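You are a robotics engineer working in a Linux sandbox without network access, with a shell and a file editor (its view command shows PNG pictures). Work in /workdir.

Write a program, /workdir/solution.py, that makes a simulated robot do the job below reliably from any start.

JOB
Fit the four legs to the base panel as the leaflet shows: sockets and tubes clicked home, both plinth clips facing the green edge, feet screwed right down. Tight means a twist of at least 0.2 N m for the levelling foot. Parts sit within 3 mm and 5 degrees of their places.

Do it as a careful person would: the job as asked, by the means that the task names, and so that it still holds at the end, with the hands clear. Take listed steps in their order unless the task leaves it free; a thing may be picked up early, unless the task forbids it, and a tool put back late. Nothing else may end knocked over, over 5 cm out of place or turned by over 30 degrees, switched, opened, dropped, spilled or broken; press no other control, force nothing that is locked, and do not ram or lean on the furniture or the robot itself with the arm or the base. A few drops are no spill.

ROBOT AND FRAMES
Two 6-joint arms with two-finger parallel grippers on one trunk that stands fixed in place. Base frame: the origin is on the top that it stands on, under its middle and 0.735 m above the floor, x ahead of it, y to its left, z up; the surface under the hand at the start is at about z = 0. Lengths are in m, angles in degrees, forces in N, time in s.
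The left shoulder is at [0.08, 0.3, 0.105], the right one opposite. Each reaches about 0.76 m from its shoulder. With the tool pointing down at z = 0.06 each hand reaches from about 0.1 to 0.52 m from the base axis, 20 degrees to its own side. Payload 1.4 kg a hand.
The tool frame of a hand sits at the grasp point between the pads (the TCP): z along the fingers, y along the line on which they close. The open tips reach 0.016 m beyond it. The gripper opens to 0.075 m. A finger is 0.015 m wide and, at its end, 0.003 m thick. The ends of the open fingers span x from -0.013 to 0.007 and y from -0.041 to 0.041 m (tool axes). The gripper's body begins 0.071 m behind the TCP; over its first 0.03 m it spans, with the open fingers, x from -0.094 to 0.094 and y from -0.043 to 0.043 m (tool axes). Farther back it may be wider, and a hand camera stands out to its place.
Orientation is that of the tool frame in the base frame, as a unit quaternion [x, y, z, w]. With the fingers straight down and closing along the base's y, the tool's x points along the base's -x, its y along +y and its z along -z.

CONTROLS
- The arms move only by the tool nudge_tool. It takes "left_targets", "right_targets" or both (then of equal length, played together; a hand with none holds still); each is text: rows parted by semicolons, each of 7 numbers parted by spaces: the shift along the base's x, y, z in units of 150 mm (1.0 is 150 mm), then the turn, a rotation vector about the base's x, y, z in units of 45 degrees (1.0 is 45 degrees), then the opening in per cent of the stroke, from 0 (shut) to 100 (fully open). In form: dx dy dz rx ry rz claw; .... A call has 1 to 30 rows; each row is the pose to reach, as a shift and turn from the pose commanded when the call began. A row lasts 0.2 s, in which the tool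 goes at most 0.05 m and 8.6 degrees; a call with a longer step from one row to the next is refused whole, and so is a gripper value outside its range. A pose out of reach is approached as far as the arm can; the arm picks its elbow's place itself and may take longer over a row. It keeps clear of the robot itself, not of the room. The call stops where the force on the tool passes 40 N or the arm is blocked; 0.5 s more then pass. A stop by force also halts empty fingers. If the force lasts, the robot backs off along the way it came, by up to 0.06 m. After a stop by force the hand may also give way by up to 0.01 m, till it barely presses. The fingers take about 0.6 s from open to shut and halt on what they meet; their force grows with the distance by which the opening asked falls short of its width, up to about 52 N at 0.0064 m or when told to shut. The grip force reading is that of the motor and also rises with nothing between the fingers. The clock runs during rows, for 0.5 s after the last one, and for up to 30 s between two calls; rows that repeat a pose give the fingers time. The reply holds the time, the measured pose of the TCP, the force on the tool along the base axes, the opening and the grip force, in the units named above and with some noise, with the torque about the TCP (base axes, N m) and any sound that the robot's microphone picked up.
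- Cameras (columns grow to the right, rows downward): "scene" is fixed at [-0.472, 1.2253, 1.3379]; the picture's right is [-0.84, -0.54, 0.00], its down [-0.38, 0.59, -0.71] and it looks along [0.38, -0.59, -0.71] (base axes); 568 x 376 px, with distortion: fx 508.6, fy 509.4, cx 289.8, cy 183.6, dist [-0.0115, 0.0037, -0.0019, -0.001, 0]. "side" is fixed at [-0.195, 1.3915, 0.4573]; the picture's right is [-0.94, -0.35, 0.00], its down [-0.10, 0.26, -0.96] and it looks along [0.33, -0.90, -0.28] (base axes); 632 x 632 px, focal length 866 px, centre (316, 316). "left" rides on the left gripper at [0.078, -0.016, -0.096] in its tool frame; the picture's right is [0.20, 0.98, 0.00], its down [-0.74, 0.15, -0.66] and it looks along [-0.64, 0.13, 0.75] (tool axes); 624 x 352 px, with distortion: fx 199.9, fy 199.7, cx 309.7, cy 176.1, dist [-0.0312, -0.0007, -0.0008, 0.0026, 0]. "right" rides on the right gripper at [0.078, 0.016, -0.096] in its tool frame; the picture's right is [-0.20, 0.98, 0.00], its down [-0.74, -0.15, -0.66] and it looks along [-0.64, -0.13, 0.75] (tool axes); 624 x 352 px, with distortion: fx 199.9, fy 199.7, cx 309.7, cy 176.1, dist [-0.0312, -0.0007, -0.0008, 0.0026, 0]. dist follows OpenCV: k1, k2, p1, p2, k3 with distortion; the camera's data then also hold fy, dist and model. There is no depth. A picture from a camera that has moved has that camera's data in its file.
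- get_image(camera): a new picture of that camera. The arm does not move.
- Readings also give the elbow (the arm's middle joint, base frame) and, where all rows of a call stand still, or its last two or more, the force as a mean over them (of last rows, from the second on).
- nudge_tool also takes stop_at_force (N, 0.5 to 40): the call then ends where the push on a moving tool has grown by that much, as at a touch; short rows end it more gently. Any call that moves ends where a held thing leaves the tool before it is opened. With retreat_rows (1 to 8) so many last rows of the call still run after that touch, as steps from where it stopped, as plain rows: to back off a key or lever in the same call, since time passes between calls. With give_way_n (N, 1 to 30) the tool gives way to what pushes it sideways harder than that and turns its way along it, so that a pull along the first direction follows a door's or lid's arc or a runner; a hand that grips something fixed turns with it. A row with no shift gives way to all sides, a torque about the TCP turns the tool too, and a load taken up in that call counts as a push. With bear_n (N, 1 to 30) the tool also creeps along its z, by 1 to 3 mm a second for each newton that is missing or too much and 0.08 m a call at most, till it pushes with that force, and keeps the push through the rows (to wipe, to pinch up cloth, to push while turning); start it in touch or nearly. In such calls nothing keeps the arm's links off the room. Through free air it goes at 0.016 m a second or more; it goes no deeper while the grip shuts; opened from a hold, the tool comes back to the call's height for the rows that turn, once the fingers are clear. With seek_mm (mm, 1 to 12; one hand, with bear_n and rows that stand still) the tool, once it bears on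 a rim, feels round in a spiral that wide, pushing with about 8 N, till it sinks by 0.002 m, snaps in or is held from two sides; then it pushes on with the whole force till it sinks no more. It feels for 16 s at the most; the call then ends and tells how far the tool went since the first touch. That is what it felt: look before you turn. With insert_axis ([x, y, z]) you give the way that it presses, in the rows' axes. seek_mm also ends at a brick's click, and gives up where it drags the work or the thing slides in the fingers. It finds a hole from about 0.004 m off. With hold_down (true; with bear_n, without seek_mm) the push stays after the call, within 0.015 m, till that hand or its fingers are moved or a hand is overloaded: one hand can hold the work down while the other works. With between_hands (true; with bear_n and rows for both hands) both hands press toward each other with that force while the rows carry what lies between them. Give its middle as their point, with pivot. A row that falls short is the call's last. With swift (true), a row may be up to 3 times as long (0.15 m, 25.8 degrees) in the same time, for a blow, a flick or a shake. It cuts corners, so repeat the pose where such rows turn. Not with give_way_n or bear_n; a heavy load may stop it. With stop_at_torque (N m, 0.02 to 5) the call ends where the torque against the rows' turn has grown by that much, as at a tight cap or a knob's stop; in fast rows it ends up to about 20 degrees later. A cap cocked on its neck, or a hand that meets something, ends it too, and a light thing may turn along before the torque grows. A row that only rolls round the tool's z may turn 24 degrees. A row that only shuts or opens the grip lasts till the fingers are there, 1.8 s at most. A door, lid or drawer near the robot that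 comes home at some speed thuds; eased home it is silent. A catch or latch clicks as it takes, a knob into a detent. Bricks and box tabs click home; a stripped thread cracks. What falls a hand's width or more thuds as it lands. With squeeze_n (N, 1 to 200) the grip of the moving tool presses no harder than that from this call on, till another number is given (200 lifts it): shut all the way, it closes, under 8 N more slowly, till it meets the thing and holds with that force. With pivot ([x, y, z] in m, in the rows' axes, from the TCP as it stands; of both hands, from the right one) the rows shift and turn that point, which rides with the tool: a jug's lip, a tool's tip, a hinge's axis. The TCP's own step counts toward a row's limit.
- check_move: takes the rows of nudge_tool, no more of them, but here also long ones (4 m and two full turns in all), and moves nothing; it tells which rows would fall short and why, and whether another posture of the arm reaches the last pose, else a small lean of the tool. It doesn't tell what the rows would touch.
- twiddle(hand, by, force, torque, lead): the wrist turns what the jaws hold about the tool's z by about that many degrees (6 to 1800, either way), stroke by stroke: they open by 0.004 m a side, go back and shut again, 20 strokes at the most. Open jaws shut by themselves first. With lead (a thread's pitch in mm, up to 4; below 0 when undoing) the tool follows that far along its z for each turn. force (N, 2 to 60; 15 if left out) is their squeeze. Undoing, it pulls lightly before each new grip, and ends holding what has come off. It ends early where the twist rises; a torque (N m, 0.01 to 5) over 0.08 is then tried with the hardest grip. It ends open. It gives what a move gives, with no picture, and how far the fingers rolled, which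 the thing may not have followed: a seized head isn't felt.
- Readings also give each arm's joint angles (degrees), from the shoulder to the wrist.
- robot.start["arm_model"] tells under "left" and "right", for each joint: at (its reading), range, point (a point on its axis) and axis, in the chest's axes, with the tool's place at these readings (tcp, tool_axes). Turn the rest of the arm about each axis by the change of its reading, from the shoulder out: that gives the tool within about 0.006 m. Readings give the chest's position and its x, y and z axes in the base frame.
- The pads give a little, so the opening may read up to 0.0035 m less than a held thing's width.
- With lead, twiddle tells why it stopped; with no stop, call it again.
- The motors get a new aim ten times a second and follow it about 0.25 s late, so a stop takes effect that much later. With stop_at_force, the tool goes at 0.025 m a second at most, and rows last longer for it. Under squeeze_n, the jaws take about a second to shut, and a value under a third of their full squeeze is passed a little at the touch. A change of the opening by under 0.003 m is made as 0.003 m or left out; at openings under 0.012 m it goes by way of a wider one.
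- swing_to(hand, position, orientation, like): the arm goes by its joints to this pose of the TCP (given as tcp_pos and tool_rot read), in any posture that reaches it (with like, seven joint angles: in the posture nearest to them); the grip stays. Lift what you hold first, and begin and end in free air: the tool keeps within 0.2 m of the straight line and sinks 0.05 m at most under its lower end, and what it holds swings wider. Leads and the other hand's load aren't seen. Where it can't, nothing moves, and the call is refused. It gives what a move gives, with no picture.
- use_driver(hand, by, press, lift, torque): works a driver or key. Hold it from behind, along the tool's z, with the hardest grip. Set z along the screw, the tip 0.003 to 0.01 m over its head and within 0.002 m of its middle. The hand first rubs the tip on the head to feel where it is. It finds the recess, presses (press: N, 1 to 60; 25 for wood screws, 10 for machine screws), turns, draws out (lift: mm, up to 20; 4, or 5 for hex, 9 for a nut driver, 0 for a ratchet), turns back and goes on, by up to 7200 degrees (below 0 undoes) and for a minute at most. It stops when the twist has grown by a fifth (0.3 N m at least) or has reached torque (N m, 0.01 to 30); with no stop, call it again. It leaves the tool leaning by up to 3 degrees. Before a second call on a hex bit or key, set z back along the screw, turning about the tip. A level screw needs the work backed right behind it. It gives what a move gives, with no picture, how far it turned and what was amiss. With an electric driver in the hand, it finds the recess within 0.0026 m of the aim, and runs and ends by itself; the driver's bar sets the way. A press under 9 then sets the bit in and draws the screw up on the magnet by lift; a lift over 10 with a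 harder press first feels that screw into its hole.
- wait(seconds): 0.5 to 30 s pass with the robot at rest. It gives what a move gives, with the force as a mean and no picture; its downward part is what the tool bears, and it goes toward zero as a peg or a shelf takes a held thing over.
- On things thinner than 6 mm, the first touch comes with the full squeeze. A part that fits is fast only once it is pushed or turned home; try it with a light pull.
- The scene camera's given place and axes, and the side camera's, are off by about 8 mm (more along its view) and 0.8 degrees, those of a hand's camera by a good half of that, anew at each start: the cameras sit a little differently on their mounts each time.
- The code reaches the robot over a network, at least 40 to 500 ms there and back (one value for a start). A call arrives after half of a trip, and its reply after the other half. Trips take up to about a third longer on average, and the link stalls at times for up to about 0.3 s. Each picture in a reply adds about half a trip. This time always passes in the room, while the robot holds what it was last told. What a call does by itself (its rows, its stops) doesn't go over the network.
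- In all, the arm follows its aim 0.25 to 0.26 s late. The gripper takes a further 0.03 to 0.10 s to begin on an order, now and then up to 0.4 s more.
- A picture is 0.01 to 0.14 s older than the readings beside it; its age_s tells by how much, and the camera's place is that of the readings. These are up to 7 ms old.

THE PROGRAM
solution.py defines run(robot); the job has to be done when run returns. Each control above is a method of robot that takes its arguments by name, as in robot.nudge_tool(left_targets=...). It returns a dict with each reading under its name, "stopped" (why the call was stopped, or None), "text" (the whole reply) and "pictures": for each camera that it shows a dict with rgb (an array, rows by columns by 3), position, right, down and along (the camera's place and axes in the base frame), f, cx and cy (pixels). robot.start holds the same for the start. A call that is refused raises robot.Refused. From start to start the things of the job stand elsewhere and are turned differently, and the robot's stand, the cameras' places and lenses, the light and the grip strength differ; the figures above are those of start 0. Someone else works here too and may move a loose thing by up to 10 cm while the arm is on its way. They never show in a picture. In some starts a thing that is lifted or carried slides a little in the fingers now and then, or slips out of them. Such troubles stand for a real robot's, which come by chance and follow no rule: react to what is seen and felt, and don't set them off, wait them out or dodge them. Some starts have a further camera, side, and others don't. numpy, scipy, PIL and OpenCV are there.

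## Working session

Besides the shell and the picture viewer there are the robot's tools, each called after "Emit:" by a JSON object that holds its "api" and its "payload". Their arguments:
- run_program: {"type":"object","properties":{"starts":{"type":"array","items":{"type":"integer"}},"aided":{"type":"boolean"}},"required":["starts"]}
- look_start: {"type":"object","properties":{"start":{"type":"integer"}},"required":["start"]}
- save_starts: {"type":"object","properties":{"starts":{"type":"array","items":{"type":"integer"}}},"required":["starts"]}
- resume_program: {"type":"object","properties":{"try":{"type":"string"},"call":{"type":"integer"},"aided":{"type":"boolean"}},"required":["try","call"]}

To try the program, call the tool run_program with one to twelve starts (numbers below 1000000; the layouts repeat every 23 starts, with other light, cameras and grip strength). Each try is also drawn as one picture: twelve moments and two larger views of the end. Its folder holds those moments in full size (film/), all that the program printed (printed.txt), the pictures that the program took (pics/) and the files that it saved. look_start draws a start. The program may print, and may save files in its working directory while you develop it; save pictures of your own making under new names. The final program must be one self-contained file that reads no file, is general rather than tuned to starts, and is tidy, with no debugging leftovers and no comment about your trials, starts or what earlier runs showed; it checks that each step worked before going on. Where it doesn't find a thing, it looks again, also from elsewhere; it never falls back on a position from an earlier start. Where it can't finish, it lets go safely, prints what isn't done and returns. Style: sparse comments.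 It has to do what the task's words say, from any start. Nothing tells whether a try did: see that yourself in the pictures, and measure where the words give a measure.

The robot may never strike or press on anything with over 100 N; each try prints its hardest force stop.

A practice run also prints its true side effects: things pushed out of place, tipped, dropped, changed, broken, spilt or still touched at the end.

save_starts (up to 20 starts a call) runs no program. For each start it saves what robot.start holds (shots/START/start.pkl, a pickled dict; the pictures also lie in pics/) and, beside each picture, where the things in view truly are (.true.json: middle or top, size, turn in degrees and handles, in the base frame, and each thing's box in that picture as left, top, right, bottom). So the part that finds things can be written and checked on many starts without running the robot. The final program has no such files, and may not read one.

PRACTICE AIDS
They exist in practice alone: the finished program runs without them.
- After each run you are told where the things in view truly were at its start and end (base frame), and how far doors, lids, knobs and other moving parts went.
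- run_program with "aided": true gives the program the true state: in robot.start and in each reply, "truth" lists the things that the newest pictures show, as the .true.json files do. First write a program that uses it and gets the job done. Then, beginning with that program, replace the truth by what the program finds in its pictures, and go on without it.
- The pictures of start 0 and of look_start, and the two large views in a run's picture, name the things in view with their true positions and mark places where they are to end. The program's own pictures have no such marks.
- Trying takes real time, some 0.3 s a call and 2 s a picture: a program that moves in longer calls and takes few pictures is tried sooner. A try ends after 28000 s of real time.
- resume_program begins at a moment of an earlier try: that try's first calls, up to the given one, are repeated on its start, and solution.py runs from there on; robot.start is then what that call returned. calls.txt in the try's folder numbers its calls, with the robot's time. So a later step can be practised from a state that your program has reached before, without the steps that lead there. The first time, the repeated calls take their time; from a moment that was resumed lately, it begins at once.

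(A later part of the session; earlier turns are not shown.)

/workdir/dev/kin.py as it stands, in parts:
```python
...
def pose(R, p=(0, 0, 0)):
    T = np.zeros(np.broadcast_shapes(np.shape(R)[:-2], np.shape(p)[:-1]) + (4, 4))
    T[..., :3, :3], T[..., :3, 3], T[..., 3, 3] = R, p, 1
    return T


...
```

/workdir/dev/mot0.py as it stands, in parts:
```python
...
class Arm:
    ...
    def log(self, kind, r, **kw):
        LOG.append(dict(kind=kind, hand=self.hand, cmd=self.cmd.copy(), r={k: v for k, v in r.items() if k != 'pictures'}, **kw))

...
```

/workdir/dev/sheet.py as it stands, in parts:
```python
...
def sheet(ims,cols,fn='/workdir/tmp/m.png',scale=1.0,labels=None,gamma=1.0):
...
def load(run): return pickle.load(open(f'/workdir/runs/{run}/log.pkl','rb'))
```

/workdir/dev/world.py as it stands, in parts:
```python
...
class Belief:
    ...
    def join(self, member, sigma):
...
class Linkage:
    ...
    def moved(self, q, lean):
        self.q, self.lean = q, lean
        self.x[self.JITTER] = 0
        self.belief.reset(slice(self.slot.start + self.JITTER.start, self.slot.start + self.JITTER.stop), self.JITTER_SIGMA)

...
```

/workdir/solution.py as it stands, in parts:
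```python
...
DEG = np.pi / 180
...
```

```bash
cd /workdir; cat dev/arm.py dev/room.py dev/lib.py
```

```text
# Moving an arm

STIFFNESS = np.array([80, 80, 80, 10, 10, 10.0])
STROKE = 0.075
SUBSETS = [[j for j in range(6) if n >> j & 1] for n in range(1, 64)]


class Halted(Exception):
    """A step did not work out."""


class Arm(Linkage):
    def __init__(self, robot, hand, belief):
        super().__init__(hand, belief)
        self.robot, self.opening, self.squeeze, self.held, self.heard = robot, STROKE, None, None, ''
        self.q = read_joints(hand, robot.start[hand + '_joint angles'])
        self.aim, self.in_step = self.q, False
        self.take(robot.start)

    def take(self, reply):
        q = read_joints(self.hand, reply[self.hand + '_joint angles'])
        T = fk(self.hand, q)
        J = point_jacobian(self.hand, q, T[:3, 3])[:3]
        q = q + J.T @ np.linalg.solve(J @ J.T + 0.25 ** 2 * np.eye(3), reply[self.hand + '_tcp_pos'] - T[:3, 3])
        step = q - self.q
        self.drift = np.abs(step).max()
        self.moved(q, np.where(np.abs(step) > 2 * DEG, np.tanh((self.aim - q) / (0.1 * DEG)),
                               np.clip(self.lean + (np.abs(step) > 0.1 * DEG) * step / (0.15 * DEG), -1, 1)))
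        self.force = np.array(reply.get(self.hand + '_mean force', reply[self.hand + '_force']), float)
        self.torque = np.array(reply[self.hand + '_torque'], float)
        self.width = reply[self.hand + '_finger_gap']
        self.heard += reply['text'] if self.aim is not None else ''
        self.reply = reply

    def wait(self, seconds=0.5):
        self.take(self.robot.wait(seconds=seconds))

    def swing(self, q):
        """Go by an absolute order, which also tells exactly what the arm is aiming at."""
        T = fk(self.hand, q)
        reply = self.robot.swing_to(hand=self.hand, position=T[:3, 3].tolist(), orientation=Rot.from_matrix(T[:3, :3]).as_quat().tolist())
        self.aim, self.in_step = q, not reply['stopped']
        self.take(reply)

    def play(self, aims, openings=None, **options):
        """One row for each of these joint aims; False if the arm was stopped on the way."""
        openings = [self.opening] * len(aims) if openings is None else openings
        if self.squeeze:
            options['squeeze_n'], self.squeeze = self.squeeze, None
        for i in range(0, len(aims), 30):
            T0, T = fk(self.hand, self.aim), fk(self.hand, np.array(aims[i:i + 30]))
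            rows = np.c_[(T[:, :3, 3] - T0[:3, 3]) / 0.15, Rot.from_matrix(T[:, :3, :3] @ T0[:3, :3].T).as_rotvec(degrees=True) / 45,
                         np.clip(np.array(openings[i:i + 30]) / STROKE * 100, 0, 100)]
            reply = self.robot.nudge_tool(**{self.hand + '_targets': '; '.join(' '.join('%.5f' % v for v in r) for r in rows)}, **options)
            self.aim, self.opening = aims[i + len(T) - 1], openings[i + len(T) - 1]
            self.take(reply)
            if reply['stopped'] or 'out of reach' in reply['text']:
                note('stopped', self.hand, reply['stopped'], [t for t in reply['text'].split('\n') if 'reach' in t])
                self.aim, self.in_step = self.q, False
                return False
        return True

    def rows(self, aims, speed=1.0, start=None):
        """Rows along straight joint paths through the aims."""
        rows, q = [], self.aim if start is None else start
        for goal in aims:
            T = fk(self.hand, np.linspace(q, goal, 41))
            turn = Rot.from_matrix(T[1:, :3, :3] @ np.swapaxes(T[:-1, :3, :3], 1, 2)).magnitude()
            most = max(np.linalg.norm(np.diff(T[:, :3, 3], axis=0), axis=1).max() / 0.048, turn.max() / (8.4 * DEG))
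            rows += list(np.linspace(q, goal, 1 + max(1, int(np.ceil(40 * most / speed))))[1:])
            q = goal
        return rows

    def friction(self, q):
        """How far each joint comes to rest behind its aim."""
        weight = np.abs(weight_torque(*chain(self.hand, q)))
        return (np.array([0.27, 0.25, 0.3, 0.6, 0.6, 0.6]) + np.array([0, 0.11, 0.12, 0.45, 0, 0]) * weight) * DEG

    def lead(self, path):
        """Aims that make the joints pass along the path in spite of friction."""
        steps = np.diff([self.q, *path], axis=0)
        return [np.clip(q + self.friction(q) * np.tanh(d / (0.4 * DEG)), LOW - DEG, HIGH + DEG) for q, d in zip(path, steps)]

    def follow(self, path, speed=1.0, **options):
        rows = self.rows(self.lead(path), speed)
        return self.play(rows + rows[-1:], **options)

    def grip(self, opening, squeeze=None):
        self.squeeze = squeeze
        return self.play([self.aim] * 2, [opening] * 2)

    def line(self, start, end, step=0.015):
        """Joint path along the straight line between two true tool poses."""
        d = twist(inv(start) @ end)
        n = int(np.ceil(max(np.linalg.norm(d[:3]) / step, np.linalg.norm(d[3:]) / (8 * DEG), 1)))
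        return self.readings_for(np.array([start @ nudge(d * k / n) for k in range(1, n + 1)]))

    def align(self, error, tries=14):
        """Correct with the few joints that do it best, until error() gives a weighted error below 1."""
        for _ in range(tries):
            e, J = error()
            note('align', e.round(1), ((self.aim - self.q) / DEG).round(1))
            if np.abs(e).max() < 1:
                return True
            options = []
            for joints in SUBSETS:
                A = J[:, joints]
                d = np.linalg.solve(A.T @ A + np.eye(len(joints)) / (4 * DEG) ** 2, A.T @ e)
                options.append((((e - A @ d) ** 2).sum() + ((A * 0.17 * DEG) ** 2).sum() + ((d / (4 * DEG)) ** 2).sum(), joints, d))
            _, joints, d = min(options, key=lambda o: o[0])
            lag, band = self.aim - self.q, self.friction(self.q)
            aim = self.q + np.clip(lag, -0.5 * band, 0.5 * band)
            aim[joints] = self.q[joints] + d + np.sign(d) * np.clip(np.sign(d) * lag[joints], band[joints], 2.2 * band[joints])
            if margin(aim) < -DEG or not self.play(self.rows([aim]) + [aim]):
                break
        return False

    def pushing(self, q, point, force, torque=(0, 0, 0)):
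        """The aim at which the joints, standing at q, press with this force at the point."""
        J = point_jacobian(self.hand, q + self.sag(q), apply(inv(self.stand()), point))
        return q + J.T @ np.r_[force, torque] / STIFFNESS

    def look(self):
        for _ in range(3):
            self.wait()
            if self.drift < 0.17 * DEG:
                break
        shot = Shot(self.robot.get_image(camera=self.hand)['pictures'][self.hand])
        shot.arm, shot.joints = self, (self.q, self.lean)
        unsure = np.sqrt(np.diag(self.belief.P)[self.slot][self.MOUNT][:3].max())
        for P in (finger_points(self.width, -1), finger_points(self.width, 1), rail_points(self.width) - [0, 0, 0.008]):
            shot.hide(apply(inv(self.mount), P), int(2 + 2500 * unsure))
        return shot


# Keeping clear

LEAFLET = Shape(boxes=[([0, -0.205, -0.02], [0.1, 0.215, 0.305]), ([0, -1.0, -0.02], [0.1, -0.54, 0.33])])
LEAFLET_ON_PANEL = pose(ry(20 * DEG), [0.162, 0, -PANEL_TOP])
SURROUNDINGS = Shape(boxes=[([-0.165, -0.155, -0.1], [0.16, 0.155, 0]), ([0.37, -2, -0.1], [1, 2, 0.22]),
                            ([-0.2, -1.2, -0.1], [0.16, -0.64, 0.05]), ([-0.3, 0.8, -0.1], [0.4, 1.3, 0.3])])
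MAST = Shape([(0.055, -0.1, 0.7)])
SHOULDER = Shape([(0.055, -0.11, 0.06)], [([-0.037, -0.102, -0.11], [0.037, 0.102, -0.085])])


def link_balls(at):
    """Balls along the upper arm, the forearm and the wrist."""
    s, e, w, c = (at[..., i:i + 1, :] for i in range(1, 5))
    t = np.linspace(0.25, 1, 4)[:, None]
    return np.concatenate([s + t * (e - s), e + t * (w - e), c], -2)


def part_balls(kind):
    shape = SHAPES[kind]
    P = [r * ring(10) + z * EZ for r, z0, z1 in shape.cylinders for z in np.linspace(z0, z1, 2 + int((z1 - z0) / 0.025))]
    P += [np.array(np.meshgrid(*box.T)).reshape(3, -1).T for box in shape.boxes]
    return np.c_[np.vstack(P), np.zeros(len(np.vstack(P)))]


class Room:
    def __init__(self, arms):
        self.arms, self.panel, self.parts = arms, None, []
        self.litter = np.ones(GRID.shape[:2], np.float32)

    def clearance(self, arm, Q, opening, load=None, skip=(), resting=False):
        """Least distance of the hand and forearm from anything for each row of joints; load is (kind, pose in the hand)."""
        T, at = arm.frames(np.asarray(Q))
        balls = hand_balls(arm.hand, opening)
        if load:
            carried = part_balls(load[0])
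            balls = np.vstack([balls, np.c_[apply(load[1], carried[:, :3]), carried[:, 3]]])
        P = np.concatenate([link_balls(at)[:, 4:], apply(T, balls[:, :3])], 1)
        radius = np.r_[[0.04] * 5, balls[:, 3]]
        cell = np.clip(((P[..., :2] - GRID[0, 0]) / CELL + 0.5).astype(int), 0, np.array(GRID.shape[:2]) - 1)
        D = np.minimum(P[..., 2], np.hypot(self.litter[cell[..., 0], cell[..., 1]], np.maximum(P[..., 2] - 0.019, 0)))
        things = [(MAST, np.eye(4))] + [(SHOULDER, shift(arm_base(hand))) for hand in SIGN]
        if self.panel:
            things += [(SURROUNDINGS, self.panel.T), (LEAFLET, self.panel.T @ LEAFLET_ON_PANEL)]
        for shape, U in things:
            D = np.minimum(D, shape.distance(apply(inv(U), P)))
        if resting and load:
            D[:, -len(carried):] = 1
        for part in self.parts:
            if part not in skip and part is not arm.held:
                U = part.pose
                near = ((P - U[:3, 3]) ** 2).sum(2) < 0.13 ** 2
                D[near] = np.minimum(D[near], part.shape.distance(apply(inv(U), P[near])))
        least = (D - radius).min(1)
        other = next(a for a in self.arms if a is not arm)
        U, joints = other.frames(other.q)
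        centres = np.vstack([link_balls(joints), apply(U, np.array([[-0.04, 0, -0.11], [-0.03, 0, -0.04], [0.05, 0, -0.1], [0, 0, 0]]))])
        few = np.r_[np.arange(5), np.arange(5, P.shape[1], 5), np.flatnonzero(radius > 0.02)]
        least = np.minimum(least, (np.linalg.norm(P[:, few, None] - centres, axis=3).min(2) - radius[few]).min(1) - 0.085)
        own = np.linalg.norm(P[:, few[few >= 5], None] - link_balls(at)[:, None, :4], axis=3).min(2) - radius[few[few >= 5]]
        return np.minimum(least, own.min(1) - 0.045)

    def route(self, arm, goal, rng, start=None, opening=None, room=0.02):
        """Joint waypoints to the goal that keep clear of everything, or None."""
        start = arm.q if start is None else start
        load = arm.held and (arm.held.kind, arm.held.T)
        opening = max(arm.width, arm.opening) if opening is None else opening
        ends = self.clearance(arm, [start, goal], opening, load)

        def free(a, b):
            n = 2 + int(np.abs((b - a) * [0.5, 0.5, 0.45, 0.25, 0.2, 0.12]).sum() / 0.025)
            Q = np.linspace(a, b, n + 1)
            tcp = fk(arm.hand, Q)[:, :3, 3]
            need = np.min([c - 0.002 + 0.25 * np.linalg.norm(tcp - fk(arm.hand, q)[:3, 3], axis=1) for c, q in zip(ends, (start, goal))], 0)
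            return all((self.clearance(arm, Q[k], opening, load) > np.minimum(need[k], room)).all() for k in (slice(2, None, 4), slice(None)) if len(Q[k]))

        def raised(q, by):
            return np.clip(q - by * np.array([0, 1, 0.3, -0.3, 0, 0]), LOW + 3 * DEG, HIGH - 3 * DEG)

        if free(start, goal):
            return [goal]
        for by in np.array([8, 16, 25, 36, 50]) * DEG:
            for path in ([raised((start + goal) / 2, by)], [raised(start, by)], [raised(goal, by)], [raised(start, by), raised(goal, by)]):
                if all(free(a, b) for a, b in zip([start, *path], [*path, goal])):
                    return [*path, goal]
        trees = [[[start]], [[goal]]]
        for i in range(300):
            via = np.clip(raised(start + rng.uniform(-0.1, 1.1) * (goal - start), rng.uniform(0, 45) * DEG) + rng.normal(0, 18 * DEG, 6),
                          LOW + 4 * DEG, HIGH - 4 * DEG)
            if self.clearance(arm, [via], opening, load)[0] < room:
                continue
            linked = []
            for tree in trees:
                near = [p for p in [tree[0], min(tree, key=lambda p: np.abs(p[-1] - via).sum())] if free(p[-1], via)]
                if near:
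                    tree.append(near[0] + [via])
                    linked.append(tree[-1])
            if len(linked) == 2:
                return linked[0][1:] + linked[1][-2::-1]
        return None
import cv2, pickle, time, os, sys
for f in ('kin.py','vis.py','shapes.py','world.py','find.py'): exec(compile(open('/workdir/dev/'+f).read(),'/workdir/dev/'+f,'exec'))
from sheet import *
np.set_printoptions(linewidth=200,suppress=True,precision=3)
MASKS={'left':[(255,128),(130,235),(130,352),(440,352),(495,282),(372,146),(340,200),(335,262),(245,262),(268,160)],
'right':[(369,128),(494,235),(494,352),(184,352),(129,282),(252,146),(284,200),(289,262),(379,262),(356,160)]}
def mkshot(l):
    s=Shot(l['pic'])
    if l['cam'] in MASKS:
        cv2.fillPoly(s.hidden,[np.array(MASKS[l['cam']])],1)
    return s
def dots(im,uv,col,scale,r=10):
    for u in uv: cv2.circle(im,tuple(np.round(((u+0.5)*scale-0.5)*16).astype(int)),r,col,-1,cv2.LINE_AA,4)
def show(shot,F,scale=1.5):
    im=cv2.resize(shot.rgb,None,fx=scale,fy=scale,interpolation=cv2.INTER_CUBIC)
    for f in F:
        if f.count: dots(im,f.edges.uv[f.good],(0,255,0),scale);dots(im,f.edges.uv[~f.good],(255,0,0),scale)
    return im
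KIND={'leg socket':'socket','leg tube':'tube','levelling foot':'foot','plinth clip':'clip'}
def truth_all(L):
    out=[]
    for l in L:
        for t in l.get('truth') or l['r'].get('truth') or []:
            if t['name'] in KIND and not any(np.linalg.norm(np.subtract(t['centre'],o['centre']))<.01 for o in out): out.append(t)
    return out
PY={3:.065,7:.065,9:.065,13:.065,17:.065,18:.065,22:.065,14:-.035}
def panel_y(run): return PY.get(int(run.split('start')[1])%23,.165)
def reading(l):
    h=l['hand'];r=l['r'];q=read_joints(h,r[h+'_joint angles'])
    return q,np.tanh((ik(h,l['cmd'])-q)/(0.1*DEG))
```

```bash
cd /workdir; cat dev/t2.py dev/t4.py dev/t5.py dev/sheet.py dev/mot0.py; cat tmp/lay.py | head -30; ls runs; ls runs/008_start0 runs/008_start0/pics | head -60
```

```text
from lib import *
import sys
def truth_things(L):
    out=[]
    for t in truth_all(L):
        k=KIND[t['name']];out.append((k,np.array(t['centre']),t['yaw'],t['tilt']))
    return out
def calibrate(run,verbose=False):
    L=load(run);B=Belief();links={h:Linkage(h,B) for h in SIGN};rng=np.random.default_rng(0)
    shots=[]
    for l in L:
        if l['kind']=='pic':
            s=mkshot(l);s.link=links[l['hand']];s.q,s.lean=reading(l);shots.append(s)
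    for s in shots:
        s.link.moved(s.q,s.lean);s.score,T=panel_guess(s,s.link.camera);s.guess=None if T is None else inv(s.link.camera)@T
    order=sorted(shots,key=lambda s:-s.score)
    order[0].link.moved(order[0].q,order[0].lean)
    panel=Thing('panel',order[0].link.camera@order[0].guess);B.join(panel,spread(0.05,0.0002,0.02,8))
    done=set();out=''
    for s in order:
        s.link.moved(s.q,s.lean)
        if s.link.hand not in done:
            A=adjoint(inv(panel.pose))@(panel.jacobian()-s.link.jacobian(True))
            H=np.diag(spread(.012,.015,6,4)**-2.);B.learn(A,H,H@twist(inv(panel.pose)@s.link.camera@s.guess))
        f=s.fit=Fit(s,s.link,panel,[],rng)
        if f.count>40 and f.quality>0.6 and f.surprise<6:
            B.learn(f.A,f.H,f.g);done.add(s.link.hand)
        if f.count: out+=' %s%.2f/%.0f'%(s.link.hand[0],f.quality,f.surprise)
    if verbose: print(run[-2:],out,panel.T[:3,3],twist(panel.T)[5].round(3))
    return L,B,links,shots,panel
if __name__=='__main__':
  for n in range(12):
    R=calibrate('008_start%d'%n,True)
    pickle.dump(R,open('/tmp/cal%d.pkl'%n,'wb'))
from t2 import *
def compare(L,panel,found,run):
    T=truth_things(L);s='';used=set()
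    n=int(run.split('start')[1])%23
    off=np.median([c[:2]-U[:2,3] for k,c,_,_ in T for _,kk,U in found if kk==k and k!='clip' and np.linalg.norm(c-U[:3,3])<.02],0)
    for k,c,yaw,tilt in T:
        i=min(range(len(found)),key=lambda i:np.linalg.norm(found[i][2][:2,3]+off-c[:2]))
        sc,kk,U=found[i];p=U[:3,3]+(U[:3,0]*.007 if kk=='clip' else 0);d=np.linalg.norm(p[:2]+off-c[:2]);t=np.degrees(np.arccos(U[2,2]))
        ok=kk==k and d<.006 and abs(t-tilt)<10 and abs(U[2,3]-c[2])<.003
        s+=' %s%.2f'%(k[0],sc)+('' if ok else '!(%s %.0f t%.0f z%.0f at %s)'%(kk,d*1000,t,U[2,3]*1000,c[:2]));used.add(i)
    return s+' | '+' '.join('%s%.2f(%.2f,%.2f)'%(k[0],sc,*U[:2,3]) for i,(sc,k,U) in enumerate(found) if i not in used and sc>.46 or i not in used and k=='clip')
def allowed_area(panel):
    u,v=np.moveaxis((GRID-panel.T[:2,3])@panel.T[:2,:2],2,0)
    ok=(u<.36)&(np.abs(v)<.62)&~((u>.14)&(np.abs(v-.03)<.2))&~((np.abs(u)<.15)&(np.abs(v)<.14))&(GRID[...,0]>0.0)
    return ok.astype(np.float32)
if __name__=='__main__':
  for n in map(int,sys.argv[1:]):
    L,B,links,shots,panel=pickle.load(open('/tmp/cal%d.pkl'%n,'rb'))
    views=[]
    for s in shots: s.link.moved(s.q,s.lean);views.append((s,s.link.camera))
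    t0=time.time();found=detect(views,allowed_area(panel),[],np.random.default_rng(0))
    print(n,'%.0fs'%(time.time()-t0),compare(L,panel,found,'start%d'%n),flush=True)
    pickle.dump(found,open('/tmp/found%d.pkl'%n,'wb'))
from t4 import *
def refine(n):
    L,B,links,shots,panel=pickle.load(open('/tmp/cal%d.pkl'%n,'rb'));rng=np.random.default_rng(0)
    views=[]
    for s in shots: s.link.moved(s.q,s.lean);views.append((s,s.link.camera))
    found=detect(views,allowed_area(panel),[],rng)
    things=[panel]
    for sc,k,T in found:
        t=Thing(k,T);B.join(t,spread(.003,.0003,1.5 if 0.5<T[2,2]<.95 else .3,5));things.append(t)
    for s in shots:
        s.link.moved(s.q,s.lean);s.fits=[]
        for t in things:
            if np.linalg.norm(t.pose[:3,3]-s.link.camera[:3,3])>.55: continue
            f=Fit(s,s.link,t,[o for o in things if o is not t and o is not panel],rng);f.thing=t;s.fits.append(f)
            if f.count>15 and f.quality>.6 and f.surprise<5: B.learn(f.A,f.H,f.g)
        s.C=s.link.camera
    return L,B,links,shots,things
if __name__=='__main__':
  for n in map(int,sys.argv[1:]):
    R=refine(n);pickle.dump(R,open('/tmp/ref%d.pkl'%n,'wb'));L,B,links,shots,things=R
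    print(n,compare(L,None,[(1,t.kind,t.T) for t in things[1:]],'start%d'%n).replace('1.00',''),{k:np.mean([f.quality for s in shots for f in s.fits if f.count>15 and f.thing.kind==k]).round(2) for k in SHAPES},'mount sd',[(np.sqrt(np.diag(B.P)[l.slot][30:33])*1000).round(1) for l in links.values()])
import pickle,sys,numpy as np,cv2
def sheet(ims,cols,fn='/workdir/tmp/m.png',scale=1.0,labels=None,gamma=1.0):
    out=[]
    for i,im in enumerate(ims):
        im=np.ascontiguousarray(im[:,:,::-1])
        if gamma!=1: im=(255*(im/255.)**gamma).astype(np.uint8)
        if scale!=1: im=cv2.resize(im,None,fx=scale,fy=scale,interpolation=cv2.INTER_CUBIC if scale>1 else cv2.INTER_AREA)
        cv2.putText(im,str(labels[i] if labels else i),(4,16),0,0.55,(0,255,255),2)
        out.append(im)
    H=max(o.shape[0] for o in out);W=max(o.shape[1] for o in out)
    out=[np.pad(o,((0,H-o.shape[0]),(0,W-o.shape[1]),(0,0))) for o in out]
    while len(out)%cols: out.append(np.zeros_like(out[0]))
    cv2.imwrite(fn,np.vstack([np.hstack(out[i:i+cols]) for i in range(0,len(out),cols)]))
def load(run): return pickle.load(open(f'/workdir/runs/{run}/log.pkl','rb'))

import pickle, time
LOG = []


class Arm:
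    def __init__(self, robot, hand):
        self.robot, self.hand = robot, hand
        self.r = robot.start
        self.grip = 100
        self.cmd = self.T
        
    @property
    def T(self):
        return pose(Rot.from_quat(self.r[self.hand + '_tool_rot']).as_matrix(), self.r[self.hand + '_tcp_pos'])

    @property
    def q(self):
        return read_joints(self.hand, self.r[self.hand + '_joint angles'])

    def log(self, kind, r, **kw):
        LOG.append(dict(kind=kind, hand=self.hand, cmd=self.cmd.copy(), r={k: v for k, v in r.items() if k != 'pictures'}, **kw))

    def swing(self, T):
        self.r = self.robot.swing_to(hand=self.hand, position=list(T[:3, 3]), orientation=list(Rot.from_matrix(T[:3, :3]).as_quat()))
        self.cmd = T
        self.log('swing', self.r)

    def play(self, poses, **kw):
        for i in range(0, len(poses), 30):
            part = poses[i:i + 30]
            rows = [[*((T[:3, 3] - self.cmd[:3, 3]) / 0.15), *(Rot.from_matrix(T[:3, :3] @ self.cmd[:3, :3].T).as_rotvec(degrees=True) / 45), self.grip] for T in part]
            self.r = self.robot.nudge_tool(**{self.hand + '_targets': '; '.join(' '.join('%.5f' % v for v in r) for r in rows)}, **kw)
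            self.cmd = part[-1]
            self.log('nudge', self.r)
            if self.r['stopped'] or 'reach' in self.r['text']:
                print('!!', self.r['stopped'], [l for l in self.r['text'].split('\n') if 'reach' in l])
                return False
        return True

    def joints(self, q1, hold=0):
        q0 = ik(self.hand, self.cmd)
        n = 1
        while True:
            P = [fk(self.hand, q0 + (q1 - q0) * k / n) for k in range(n + 1)]
            if all(np.linalg.norm(a[:3, 3] - b[:3, 3]) < 0.045 and Rot.from_matrix(a[:3, :3] @ b[:3, :3].T).magnitude() < 8 * DEG for a, b in zip(P, P[1:])):
                break
            n += 1
        return self.play(P[1:] + [P[-1]] * hold)

    def line(self, T1, step=0.04, hold=0, **kw):
        T0 = self.cmd
        rv = Rot.from_matrix(T1[:3, :3] @ T0[:3, :3].T).as_rotvec()
        n = int(max(1, np.ceil(np.linalg.norm(T1[:3, 3] - T0[:3, 3]) / step), np.ceil(np.linalg.norm(rv) / (8 * DEG))))
        P = [pose(Rot.from_rotvec(rv * k / n).as_matrix() @ T0[:3, :3], T0[:3, 3] + (T1[:3, 3] - T0[:3, 3]) * k / n) for k in range(1, n + 1)]
        return self.play(P + [T1] * hold, **kw)

    def wait(self, s=0.5):
        self.r = self.robot.wait(seconds=s)
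        self.log('wait', self.r)

    def look(self, cam=None, tag=''):
        r = self.robot.get_image(camera=cam or self.hand)
        p = r['pictures'][cam or self.hand]
        self.log('pic', self.r, pic=p, truth=r.get('truth'), tag=tag, cam=cam or self.hand)
        return p


def save():
    pickle.dump(LOG, open('log.pkl', 'wb'))
import json,glob,sys
import numpy as np
def things(s):
    T=[]
    for f in sorted(glob.glob(f'shots/{s}/pics/*.true.json')):
        for t in json.load(open(f))['things']:
            if not any(u['name']==t['name'] and u['centre']==t['centre'] for u in T): T.append(t)
    return T
if __name__=='__main__':
  for s in list(range(23))+[23,24]:
    T=things(s)
    print('start',s)
    for n in sorted(set(t['name'] for t in T)):
        if n in('face plate','plate rest') and s: continue
        print('  ',n[:14],' '.join('(%d,%d,%d y%d t%d)'%(*[round(c*1000) for c in t['centre']],t['yaw'],t['tilt']) for t in T if t['name']==n))
002_start1
004_start0
005_start0
005_start14
005_start3
006_start13
006_start17
006_start3
007_start13
007_start3
008_start0
008_start1
008_start10
008_start11
008_start2
008_start3
008_start4
008_start5
008_start6
008_start7
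008_start8
008_start9
009_start3
010_start3
runs/008_start0:
calls.txt
film
film.png
log.pkl
pics
printed.txt
solution.py

runs/008_start0/pics:
000_left.json
000_left.png
000_right.json
000_right.png
000_scene.json
000_scene.png
000_side.json
000_side.png
006_left.json
006_left.png
009_left.json
009_left.png
013_left.json
013_left.png
016_left.json
016_left.png
020_left.json
020_left.png
023_left.json
023_left.png
027_left.json
027_left.png
031_left.json
031_left.png
035_left.json
035_left.png
039_right.json
039_right.png
042_right.json
042_right.png
046_right.json
046_right.png
049_right.json
049_right.png
053_right.json
053_right.png
056_right.json
056_right.png
060_right.json
060_right.png
064_right.json
064_right.png
068_right.json
068_right.png
```

View /workdir/start0/pics/000_scene.png

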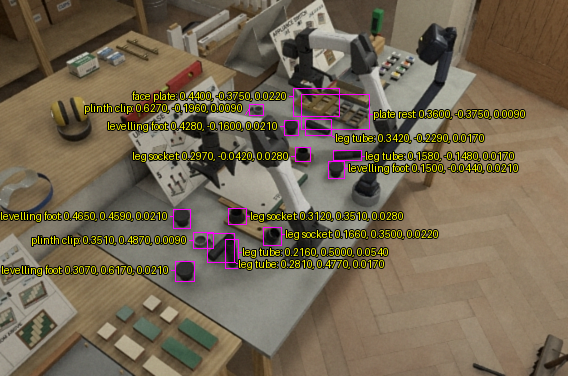

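View /workdir/start0/pics/000_side.png

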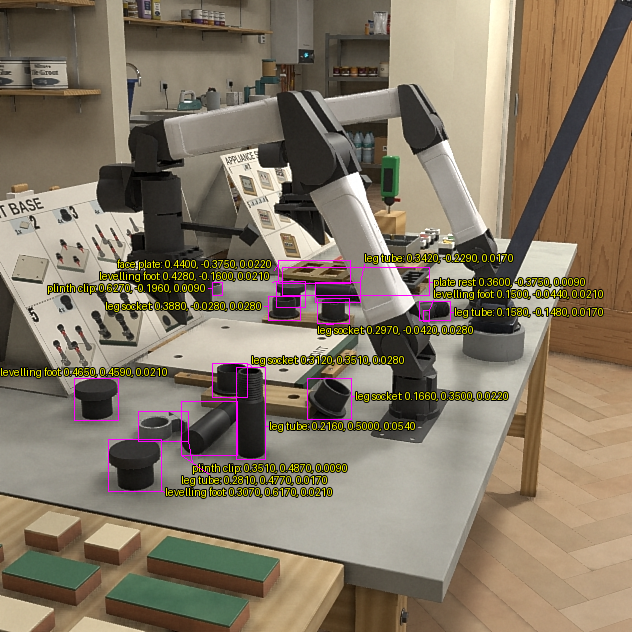

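```bash
cd /workdir; python3 tmp/lay.py | grep -v -e 'face plate' -e 'plate rest' | cut -c1-150 | head -75; ls tmp
```

```text
start 0
   leg socket (166,350,22 y145 t27) (297,-42,28 y-81 t0) (312,351,28 y-87 t0) (388,-28,28 y-81 t0)
   leg tube (216,500,54 y-90 t0) (158,-148,17 y-139 t90) (281,477,17 y-89 t90) (342,-229,17 y179 t90)
   levelling foot (465,459,21 y-166 t0) (428,-160,21 y67 t0) (307,617,21 y45 t0) (150,-44,21 y121 t0)
   plinth clip (351,487,9 y-33 t0) (627,-196,9 y88 t0)
start 1
   leg socket (153,336,22 y-83 t0) (86,61,22 y82 t0) (391,391,28 y-90 t0) (282,-132,22 y89 t0)
   leg tube (151,470,17 y-66 t90) (168,-192,17 y-10 t90) (302,499,17 y-66 t90) (395,-138,17 y-151 t90)
   levelling foot (481,347,21 y-159 t0) (407,-252,21 y-100 t0) (619,436,21 y129 t0) (568,-238,21 y-97 t0)
   plinth clip (394,508,9 y115 t0) (574,-153,9 y131 t0)
start 2
   leg socket (101,655,22 y-150 t28) (227,-71,28 y-99 t0) (344,352,22 y-75 t28) (377,-78,22 y95 t28)
   leg tube (247,506,17 y-81 t90) (84,-113,17 y32 t90) (329,525,17 y-46 t90) (173,-238,17 y44 t90)
   levelling foot (417,542,21 y-34 t0) (492,-282,21 y171 t0) (537,547,21 y10 t0) (334,-218,21 y31 t0)
   plinth clip (411,320,9 y180 t0) (451,-159,9 y-134 t0)
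   socket block (242,307,9 y-84 t0)
start 3
   leg socket (141,195,22 y0 t0) (128,-126,22 y-27 t28) (412,276,28 y-94 t0) (334,-210,22 y-101 t28)
   leg tube (218,447,17 y-133 t90) (230,-340,17 y-93 t90) (352,367,17 y3 t90) (418,-301,17 y-92 t90)
   levelling foot (556,361,21 y-87 t0) (459,-194,21 y78 t0) (665,381,21 y33 t0) (542,-217,21 y96 t0)
   long green til (140,654,9 y0 t0)
   plinth clip (389,453,9 y-23 t0) (529,-314,9 y160 t0)
   square cream t (249,654,9 y0 t0)
start 4
   leg socket (227,351,22 y-28 t27) (104,11,22 y102 t0) (376,373,28 y-82 t0) (346,-107,22 y19 t28)
   leg tube (244,535,17 y-169 t90) (190,-174,17 y129 t90) (371,444,17 y180 t90) (355,-224,17 y118 t90)
   levelling foot (579,569,21 y139 t0) (449,-60,21 y-143 t0) (390,540,21 y-23 t0) (569,-120,21 y-31 t0)
   plinth clip (602,440,9 y82 t0) (458,-167,9 y20 t0)
start 5
   leg socket (175,428,22 y-154 t0) (192,-43,28 y-94 t0) (441,373,22 y116 t0) (284,-49,28 y-94 t0)
   leg tube (303,468,17 y-30 t90) (245,-130,17 y-42 t90) (364,595,17 y-58 t90) (413,-188,17 y157 t90)
   levelling foot (511,610,21 y72 t0) (116,-149,21 y-15 t0) (235,568,21 y2 t0) (430,-83,21 y147 t0)
   plinth clip (444,475,9 y90 t0) (569,-129,9 y-6 t0)
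start 6
   leg socket (152,328,22 y-82 t0) (154,-60,22 y81 t28) (349,377,28 y-91 t0) (317,-40,28 y-83 t0)
   leg tube (168,534,17 y82 t90) (246,-200,17 y13 t90) (295,565,17 y139 t90) (361,-173,17 y129 t90)
   levelling foot (449,410,21 y113 t0) (455,-66,21 y68 t0) (595,516,21 y168 t0) (453,-245,21 y177 t0)
   plinth clip (476,587,9 y143 t0) (544,-154,9 y-67 t0)
start 7
   leg socket (240,253,28 y-83 t0) (183,-137,22 y-102 t28) (331,264,28 y-83 t0) (334,-145,28 y-84 t0)
   leg tube (213,376,54 y-62 t0) (284,-341,17 y143 t90) (331,461,17 y150 t90) (260,-244,17 y-15 t90)
   levelling foot (415,251,21 y-91 t0) (512,-155,21 y-135 t0) (131,391,21 y49 t0) (422,-207,21 y-84 t0)
   plinth clip (444,449,9 y-167 t0) (533,-313,9 y99 t0)
   socket block (285,258,9 y-83 t0) (289,-149,9 y-84 t0)
start 8
   leg socket (125,391,22 y81 t28) (205,-62,28 y-80 t0) (263,356,28 y-104 t0) (295,-47,28 y-80 t0)
   leg tube (177,568,17 y103 t90) (234,-181,54 y-103 t0) (365,459,17 y-90 t90) (379,-194,17 y-121 t90)
   levelling foot (460,397,21 y152 t0) (478,-246,21 y71 t0) (413,596,21 y-5 t0) (435,-54,21 y131 t0)
   plinth clip (507,518,9 y-117 t0) (579,-142,9 y76 t0)
start 9
   leg socket (160,70,22 y24 t28) (323,-226,22 y-131 t28) (374,265,28 y-93 t0) (414,-169,28 y-93 t0)
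   leg tube (247,384,17 y3 t90) (143,-174,17 y-28 t90) (426,391,17 y29 t90) (408,-293,17 y1 t90)
   levelling foot (469,263,21 y-75 t0) (157,-64,21 y171 t0) (622,397,21 y-149 t0) (222,-344,21 y-11 t0)
   plinth clip (365,484,9 y57 t0) (570,-322,9 y-165 t0)
   socket block (328,268,9 y-93 t0) (368,-166,9 y-93 t0)
start 10
   leg socket (136,390,22 y161 t28) (113,34,22 y33 t0) (284,372,28 y-92 t0) (419,-57,28 y-108 t0)
   leg tube (168,544,17 y117 t90) (190,-126,17 y-64 t90) (396,515,17 y-76 t90) (319,-167,17 y-137 t90)
   levelling foot (589,509,21 y-45 t0) (624,-200,21 y62 t0) (277,547,21 y158 t0) (416,-226,21 y63 t0)
   plinth clip (416,396,9 y-113 t0) (533,-158,9 y-71 t0)
start 11
   leg socket (180,354,22 y94 t28) (158,-6,22 y-135 t0) (315,449,22 y128 t28) (382,-34,28 y-94 t0)
   leg tube (251,541,17 y49 t90) (144,-114,17 y27 t90) (368,558,17 y19 t90) (290,-161,17 y-158 t90)
   levelling foot (592,573,21 y-6 t0) (607,-150,21 y-48 t0) (168,474,21 y97 t0) (433,-173,21 y51 t0)
   plinth clip (504,463,9 y147 t0) (517,-127,9 y5 t0)
start 12
   leg socket (314,476,22 y-175 t27) (168,-61,28 y-91 t0) (425,374,28 y-127 t0) (395,-42,22 y-160 t0)
   leg tube (192,454,17 y51 t90) (90,-108,17 y158 t90) (304,595,17 y-171 t90) (387,-166,17 y113 t90)
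   levelling foot (650,546,21 y65 t0) (238,-161,21 y-171 t0) (475,570,21 y-22 t0) (493,-233,21 y-49 t0)
   plinth clip (539,444,9 y131 t0) (573,-125,9 y-12 t0)
start 13
   leg socket (151,234,22 y-111 t0) (134,-140,22 y-44 t0) (462,323,22 y-69 t0) (351,-134,28 y-95 t0)
   leg tube (274,364,17 y15 t90) (219,-334,17 y17 t90) (345,481,17 y99 t90) (291,-251,17 y-179 t90)
   levelling foot (152,369,21 y-1 t0) (363,-348,21 y-87 t0) (464,481,21 y-65 t0) (470,-146,21 y109 t0)
   plinth clip (558,436,9 y-87 t0) (531,-238,9 y20 t0)
lay.py
m.png
m0.png
m1.png
m2.png
m3.png
mont.py
mont2.py
```

```bash
cd /workdir; cat runs/010_start3/printed.txt | head -30; cat runs/010_start3/calls.txt | head; python3 - <<'E'
import pickle
L=pickle.load(open('/workdir/runs/008_start0/log.pkl','rb'))
for l in L[:4]:
    print(l['kind'],l['r'].keys()); print(l['r']['text'][:1500])
print(L[3].get('truth') or [l.get('truth') for l in L if l['kind']=='pic'][4])
E
```

```text
1 1.0 s swing_to
2 2.1 s swing_to
3 7.3 s nudge_tool
4 8.7 s wait
5 9.0 s get_image
6 11.4 s nudge_tool
7 12.8 s wait
8 13.1 s get_image
9 15.3 s nudge_tool
10 16.7 s wait
start dict_keys(['stopped', 'text', 'time', 'left_tcp_pos', 'left_tool_rot', 'left_force', 'left_torque', 'left_finger_gap', 'left_grip_force', 'left_joint angles', 'left_elbow', 'right_tcp_pos', 'right_tool_rot', 'right_force', 'right_torque', 'right_finger_gap', 'right_grip_force', 'right_joint angles', 'right_elbow', 'chest position', 'chest axes', 'truth', 'pictures', 'arm_model'])
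time: 0.0
left_tcp_pos: [0.3973, 0.2949, 0.115]
left_tool_rot: [-0.002, 1.0, -0.005, -0.007]
left_force: [-0.1, -0.3, -0.1]
left_torque: [-0.01, 0.01, 0.0]
left_finger_gap: 0.0749
left_grip_force: 0.0
left_joint angles: [0.5, 25.2, 0.0, 76.2, 79.4, 89.4, 0.7]
left_elbow: [0.1921, 0.2991, 0.344]
right_tcp_pos: [0.3975, -0.295, 0.1223]
right_tool_rot: [0.003, 1.0, 0.005, -0.01]
right_force: [0.5, 0.8, 0.3]
right_torque: [-0.03, -0.01, -0.03]
right_finger_gap: 0.0749
right_grip_force: 0.1
right_joint angles: [0.5, 25.8, 0.0, 73.6, 81.7, 89.4, 0.7]
right_elbow: [0.1949, -0.299, 0.343]
chest position: [0.0001, 0.0001, 0.105]
chest axes: [[1.0, 0.0, 0.0], [0.0, 1.0, 0.0], [0.0, 0.0, 1.0]]
swing dict_keys(['stopped', 'text', 'time', 'left_tcp_pos', 'left_tool_rot', 'left_force', 'left_torque', 'left_finger_gap', 'left_grip_force', 'left_joint angles', 'left_elbow', 'right_tcp_pos', 'right_tool_rot', 'right_force', 'right_torque', 'right_finger_gap', 'right_grip_force', 'right_joint angles', 'right_elbow', 'chest position', 'chest axes', 'truth'])
time: 0.9
left_tcp_pos: [0.3998, 0.2947, 0.1396]
left_tool_rot: [-0.002, 1.0, -0.005, 0.004]
left_force: [-0.9, 0.6, -1.0]
left_torque: [0.03, -0.01, 0.0]
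left_finger_gap: 0.0749
left_grip_force: 0.0
left_joint angles: [0.5, 25.2, 0.0, 70.3, 84.1, 89.4, 0.7]
left_elbow: [0.1921, 0.2991, 0.344]
right_tcp_pos: [0.3975, -0.2948, 0.1222]
right_tool_rot: [0.002, 1.0, 0.005, -0.01]
right_force: [-0.5, -0.5, 0.5]
right_torque: [0.01, 0.0, -0.03]
right_finger_gap: 0.0749
right_grip_force: 0.1
right_joint angles: [0.5, 25.8, 0.0, 73.6, 81.7, 89.4, 0.7]
right_elbow: [0.1949, -0.299, 0.343]
chest position: [0.0001, 0.0001, 0.105]
chest axes: [[1.0, 0.0, 0.0], [0.0, 1.0, 0.0], [0.0, 0.0, 1.0]]
swing dict_keys(['stopped', 'text', 'time', 'left_tcp_pos', 'left_tool_rot', 'left_force', 'left_torque', 'left_finger_gap', 'left_grip_force', 'left_joint angles', 'left_elbow', 'right_tcp_pos', 'right_tool_rot', 'right_force', 'right_torque', 'right_finger_gap', 'right_grip_force', 'right_joint angles', 'right_elbow', 'chest position', 'chest axes', 'truth'])
time: 1.7
left_tcp_pos: [0.396, 0.2948, 0.1407]
left_tool_rot: [-0.002, 1.0, -0.005, -0.004]
left_force: [-1.9, -0.7, -0.8]
left_torque: [0.03, -0.02, 0.01]
left_finger_gap: 0.0749
left_grip_force: 0.0
left_joint angles: [0.5, 25.2, 0.0, 70.2, 85.0, 89.4, 0.7]
left_elbow: [0.1921, 0.2991, 0.344]
right_tcp_pos: [0.3989, -0.295, 0.1387]
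right_tool_rot: [0.002, 1.0, 0.005, -0.004]
right_force: [-1.6, 0.9, -0.6]
right_torque: [0.0, -0.04, 0.02]
right_finger_gap: 0.0749
right_grip_force: 0.1
right_joint angles: [0.5, 25.8, 0.0, 69.8, 84.8, 89.4, 0.7]
right_elbow: [0.1949, -0.299, 0.343]
chest position: [0.0001, 0.0001, 0.105]
chest axes: [[1.0, 0.0, 0.0], [0.0, 1.0, 0.0], [0.0, 0.0, 1.0]]
nudge dict_keys(['stopped', 'text', 'time', 'left_tcp_pos', 'left_tool_rot', 'left_force', 'left_mean force', 'left_torque', 'left_finger_gap', 'left_grip_force', 'left_joint angles', 'left_elbow', 'right_tcp_pos', 'right_tool_rot', 'right_force', 'right_mean force', 'right_torque', 'right_finger_gap', 'right_grip_force', 'right_joint angles', 'right_elbow', "left joints allow a turn about the tool's z of", 'chest position', 'chest axes', 'truth'])
time: 7.4
left_tcp_pos: [0.1991, 0.6197, 0.2519]
left_tool_rot: [0.94, -0.03, 0.332, -0.075]
left_force: [-0.6, 2.7, 1.6]
left_mean force: [-0.39, 1.57, 0.83]
left_torque: [-0.03, 0.03, 0.02]
left_finger_gap: 0.0749
left_grip_force: 0.1
left_joint angles: [-89.9, 5.9, 0.0, 84.6, 80.4, 51.1, 89.7]
left_elbow: [0.0599, 0.3472, 0.368]
right_tcp_pos: [0.3962, -0.2947, 0.1396]
right_tool_rot: [0.002, 1.0, 0.005, -0.01]
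right_force: [-2.7, -0.3, -1.5]
right_mean force: [-1.82, 0.09, -1.0]
right_torque: [0.02, -0.05, 0.0]
right_finger_gap: 0.0749
right_grip_force: 0.0
right_joint angles: [0.5, 25.8, 0.0, 69.7, 85.6, 89.4, 0.7]
right_elbow: [0.1949, -0.299, 0.343]
left joints allow a turn about the tool's z of: [220.0, -20.0]
chest position: [0.0001, 0.0001, 0.105]
chest axes: [[1.0, 0.0, 0.0], [0.0, 1.0, 0.0], [0.0, 0.0, 1.0]]
[{'name': 'plinth clip', 'centre': [0.351, 0.487, 0.009], 'size': [0.046, 0.056, 0.018], 'yaw': -33.0, 'tilt': 0, 'foot_top_z': [0.0, 0.018]}, {'name': 'plinth clip', 'centre': [0.627, -0.196, 0.009], 'size': [0.046, 0.056, 0.018], 'yaw': 88.0, 'tilt': 0, 'foot_top_z': [0.0, 0.018]}, {'name': 'leg socket', 'centre': [0.166, 0.35, 0.022], 'size': [0.058, 0.058, 0.044], 'yaw': 145.0, 'tilt': 27, 'foot_top_z': [-0.016, 0.061]}, {'name': 'leg tube', 'centre': [0.216, 0.5, 0.054], 'size': [0.034, 0.034, 0.107], 'yaw': -90.0, 'tilt': 0, 'foot_top_z': [0.0, 0.107]}, {'name': 'levelling foot', 'centre': [0.465, 0.459, 0.021], 'size': [0.058, 0.058, 0.042], 'yaw': -166.0, 'tilt': 0, 'foot_top_z': [0.0, 0.042]}, {'name': 'leg socket', 'centre': [0.297, -0.042, 0.028], 'size': [0.058, 0.058, 0.044], 'yaw': -81.0, 'tilt': 0, 'foot_top_z': [0.006, 0.05]}, {'name': 'leg tube', 'centre': [0.158, -0.148, 0.017], 'size': [0.034, 0.034, 0.107], 'yaw': -139.0, 'tilt': 90, 'foot_top_z': [0.0, 0.034]}, {'name': 'levelling foot', 'centre': [0.428, -0.16, 0.021], 'size': [0.058, 0.058, 0.042], 'yaw': 67.0, 'tilt': 0, 'foot_top_z': [0.0, 0.042]}, {'name': 'leg socket', 'centre': [0.312, 0.351, 0.028], 'size': [0.058, 0.058, 0.044], 'yaw': -87.0, 'tilt': 0, 'foot_top_z': [0.006, 0.05]}, {'name': 'leg tube', 'centre': [0.281, 0.477, 0.017], 'size': [0.034, 0.034, 0.107], 'yaw': -89.0, 'tilt':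 90, 'foot_top_z': [0.0, 0.034]}, {'name': 'levelling foot', 'centre': [0.307, 0.617, 0.021], 'size': [0.058, 0.058, 0.042], 'yaw': 45.0, 'tilt': 0, 'foot_top_z': [0.0, 0.042]}, {'name': 'leg socket', 'centre': [0.388, -0.028, 0.028], 'size': [0.058, 0.058, 0.044], 'yaw': -81.0, 'tilt': 0, 'foot_top_z': [0.006, 0.05]}, {'name': 'leg tube', 'centre': [0.342, -0.229, 0.017], 'size': [0.034, 0.034, 0.107], 'yaw': 179.0, 'tilt': 90, 'foot_top_z': [0.0, 0.034]}, {'name': 'levelling foot', 'centre': [0.15, -0.044, 0.021], 'size': [0.058, 0.058, 0.042], 'yaw': 121.0, 'tilt': 0, 'foot_top_z': [0.0, 0.042]}, {'name': 'face plate', 'centre': [0.44, -0.375, 0.022], 'size': [0.146, 0.146, 0.008], 'yaw': -90.0, 'tilt': 0, 'foot_top_z': [0.018, 0.026]}, {'name': 'plate rest', 'centre': [0.36, -0.375, 0.009], 'size': [0.092, 0.31, 0.018], 'yaw': -90.0, 'tilt': 0, 'foot_top_z': [0.0, 0.018]}]
```

```bash
cd /workdir/dev; export OMP_NUM_THREADS=1 OPENBLAS_NUM_THREADS=1; ls /tmp/cal*.pkl | head -3; cat > t11.py <<'E'
from t2 import *
for n in (0,2,3,7,11):
    L,B,links,shots,panel=pickle.load(open('/tmp/cal%d.pkl'%n,'rb'))
    print(n,' '.join('%s%.1f/%d'%(s.link.hand[0],s.score,s.fit.count) for s in shots))
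for s in shots[:9]:
    s.link.moved(s.q,s.lean);C=s.link.camera;print((s.q/DEG).round(),C[:3,3],C[:3,2],s.link.pose[:3,3])
sheet([s.rgb for s in shots[3:9]+shots[12:18]],3,scale=.6)
E
python3 t11.py
```

```text
/tmp/cal0.pkl
/tmp/cal1.pkl
/tmp/cal10.pkl
0 l1.8/156 l1.4/170 l1.8/171 l1.6/152 l1.2/140 l0.6/39 l1.2/127 l0.6/37 l0.6/48 r0.4/0 r1.1/54 r0.6/0 r0.8/50 r1.2/95 r1.6/166 r2.0/170 r0.6/0 r0.8/0
2 l1.7/116 l1.8/186 l1.7/136 l2.0/170 l1.8/148 l0.8/42 l0.9/111 l0.4/40 l0.6/18 r0.4/31 r1.6/105 r0.4/41 r1.5/95 r1.7/109 r2.1/154 r2.2/170 r0.7/0 r0.5/0
3 l1.3/99 l1.7/163 l1.2/104 l1.9/164 l1.7/152 l1.2/74 l1.8/166 l0.5/23 l0.6/17 r0.4/0 r1.5/62 r0.5/25 r1.5/93 r1.9/152 r1.8/147 r1.9/174 r0.5/0 r0.7/0
7 l1.6/140 l1.7/186 l1.3/152 l1.8/167 l1.6/150 l1.3/85 l1.6/161 l0.4/33 l0.7/0 r0.6/0 r1.3/61 r0.4/23 r1.4/96 r1.5/179 r1.6/145 r1.8/175 r0.4/0 r0.7/0
11 l1.9/123 l1.7/173 l1.5/165 l1.5/151 l1.3/138 l0.5/39 l1.0/126 l0.5/39 l0.7/51 r0.4/0 r1.3/64 r0.4/18 r0.8/52 r1.2/94 r1.7/174 r1.9/157 r0.6/0 r0.8/0
[ 90.   6.  84.  81.  39. -89.] [0.175 0.607 0.385] [ 0.011  0.075 -0.997] [0.183 0.623 0.258]
[ 60. -10.  99.  80.  39. -90.] [0.275 0.441 0.388] [ 0.055  0.075 -0.996] [0.291 0.453 0.261]
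[ 45.  14.  71.  75.  40. -90.] [0.379 0.459 0.403] [ 0.177  0.172 -0.969] [0.41  0.481 0.281]
[ 25. -10. 100.  75.  40. -90.] [0.317 0.283 0.39 ] [ 0.162  0.066 -0.985] [0.346 0.289 0.265]
[  0.  -1.  86.  75.  40. -90.] [0.323 0.172 0.413] [ 0.25  -0.007 -0.968] [0.361 0.165 0.291]
[-30.  -4.  94.  75.  40. -89.] [0.213 0.056 0.388] [ 0.139 -0.087 -0.986] [0.233 0.037 0.263]
[-34. -20. 100.  70.   1.  -0.] [0.147 0.224 0.272] [ 0.834 -0.446 -0.326] [0.25  0.162 0.225]
[-20. -10. 100.  78. -37.  89.] [0.303 0.356 0.373] [ 0.297 -0.203 -0.933] [0.338 0.338 0.25 ]
[ 40. -14. 100.  80.  -0.   1.] [0.135 0.371 0.273] [ 0.584  0.604 -0.543] [0.212 0.442 0.198]
```

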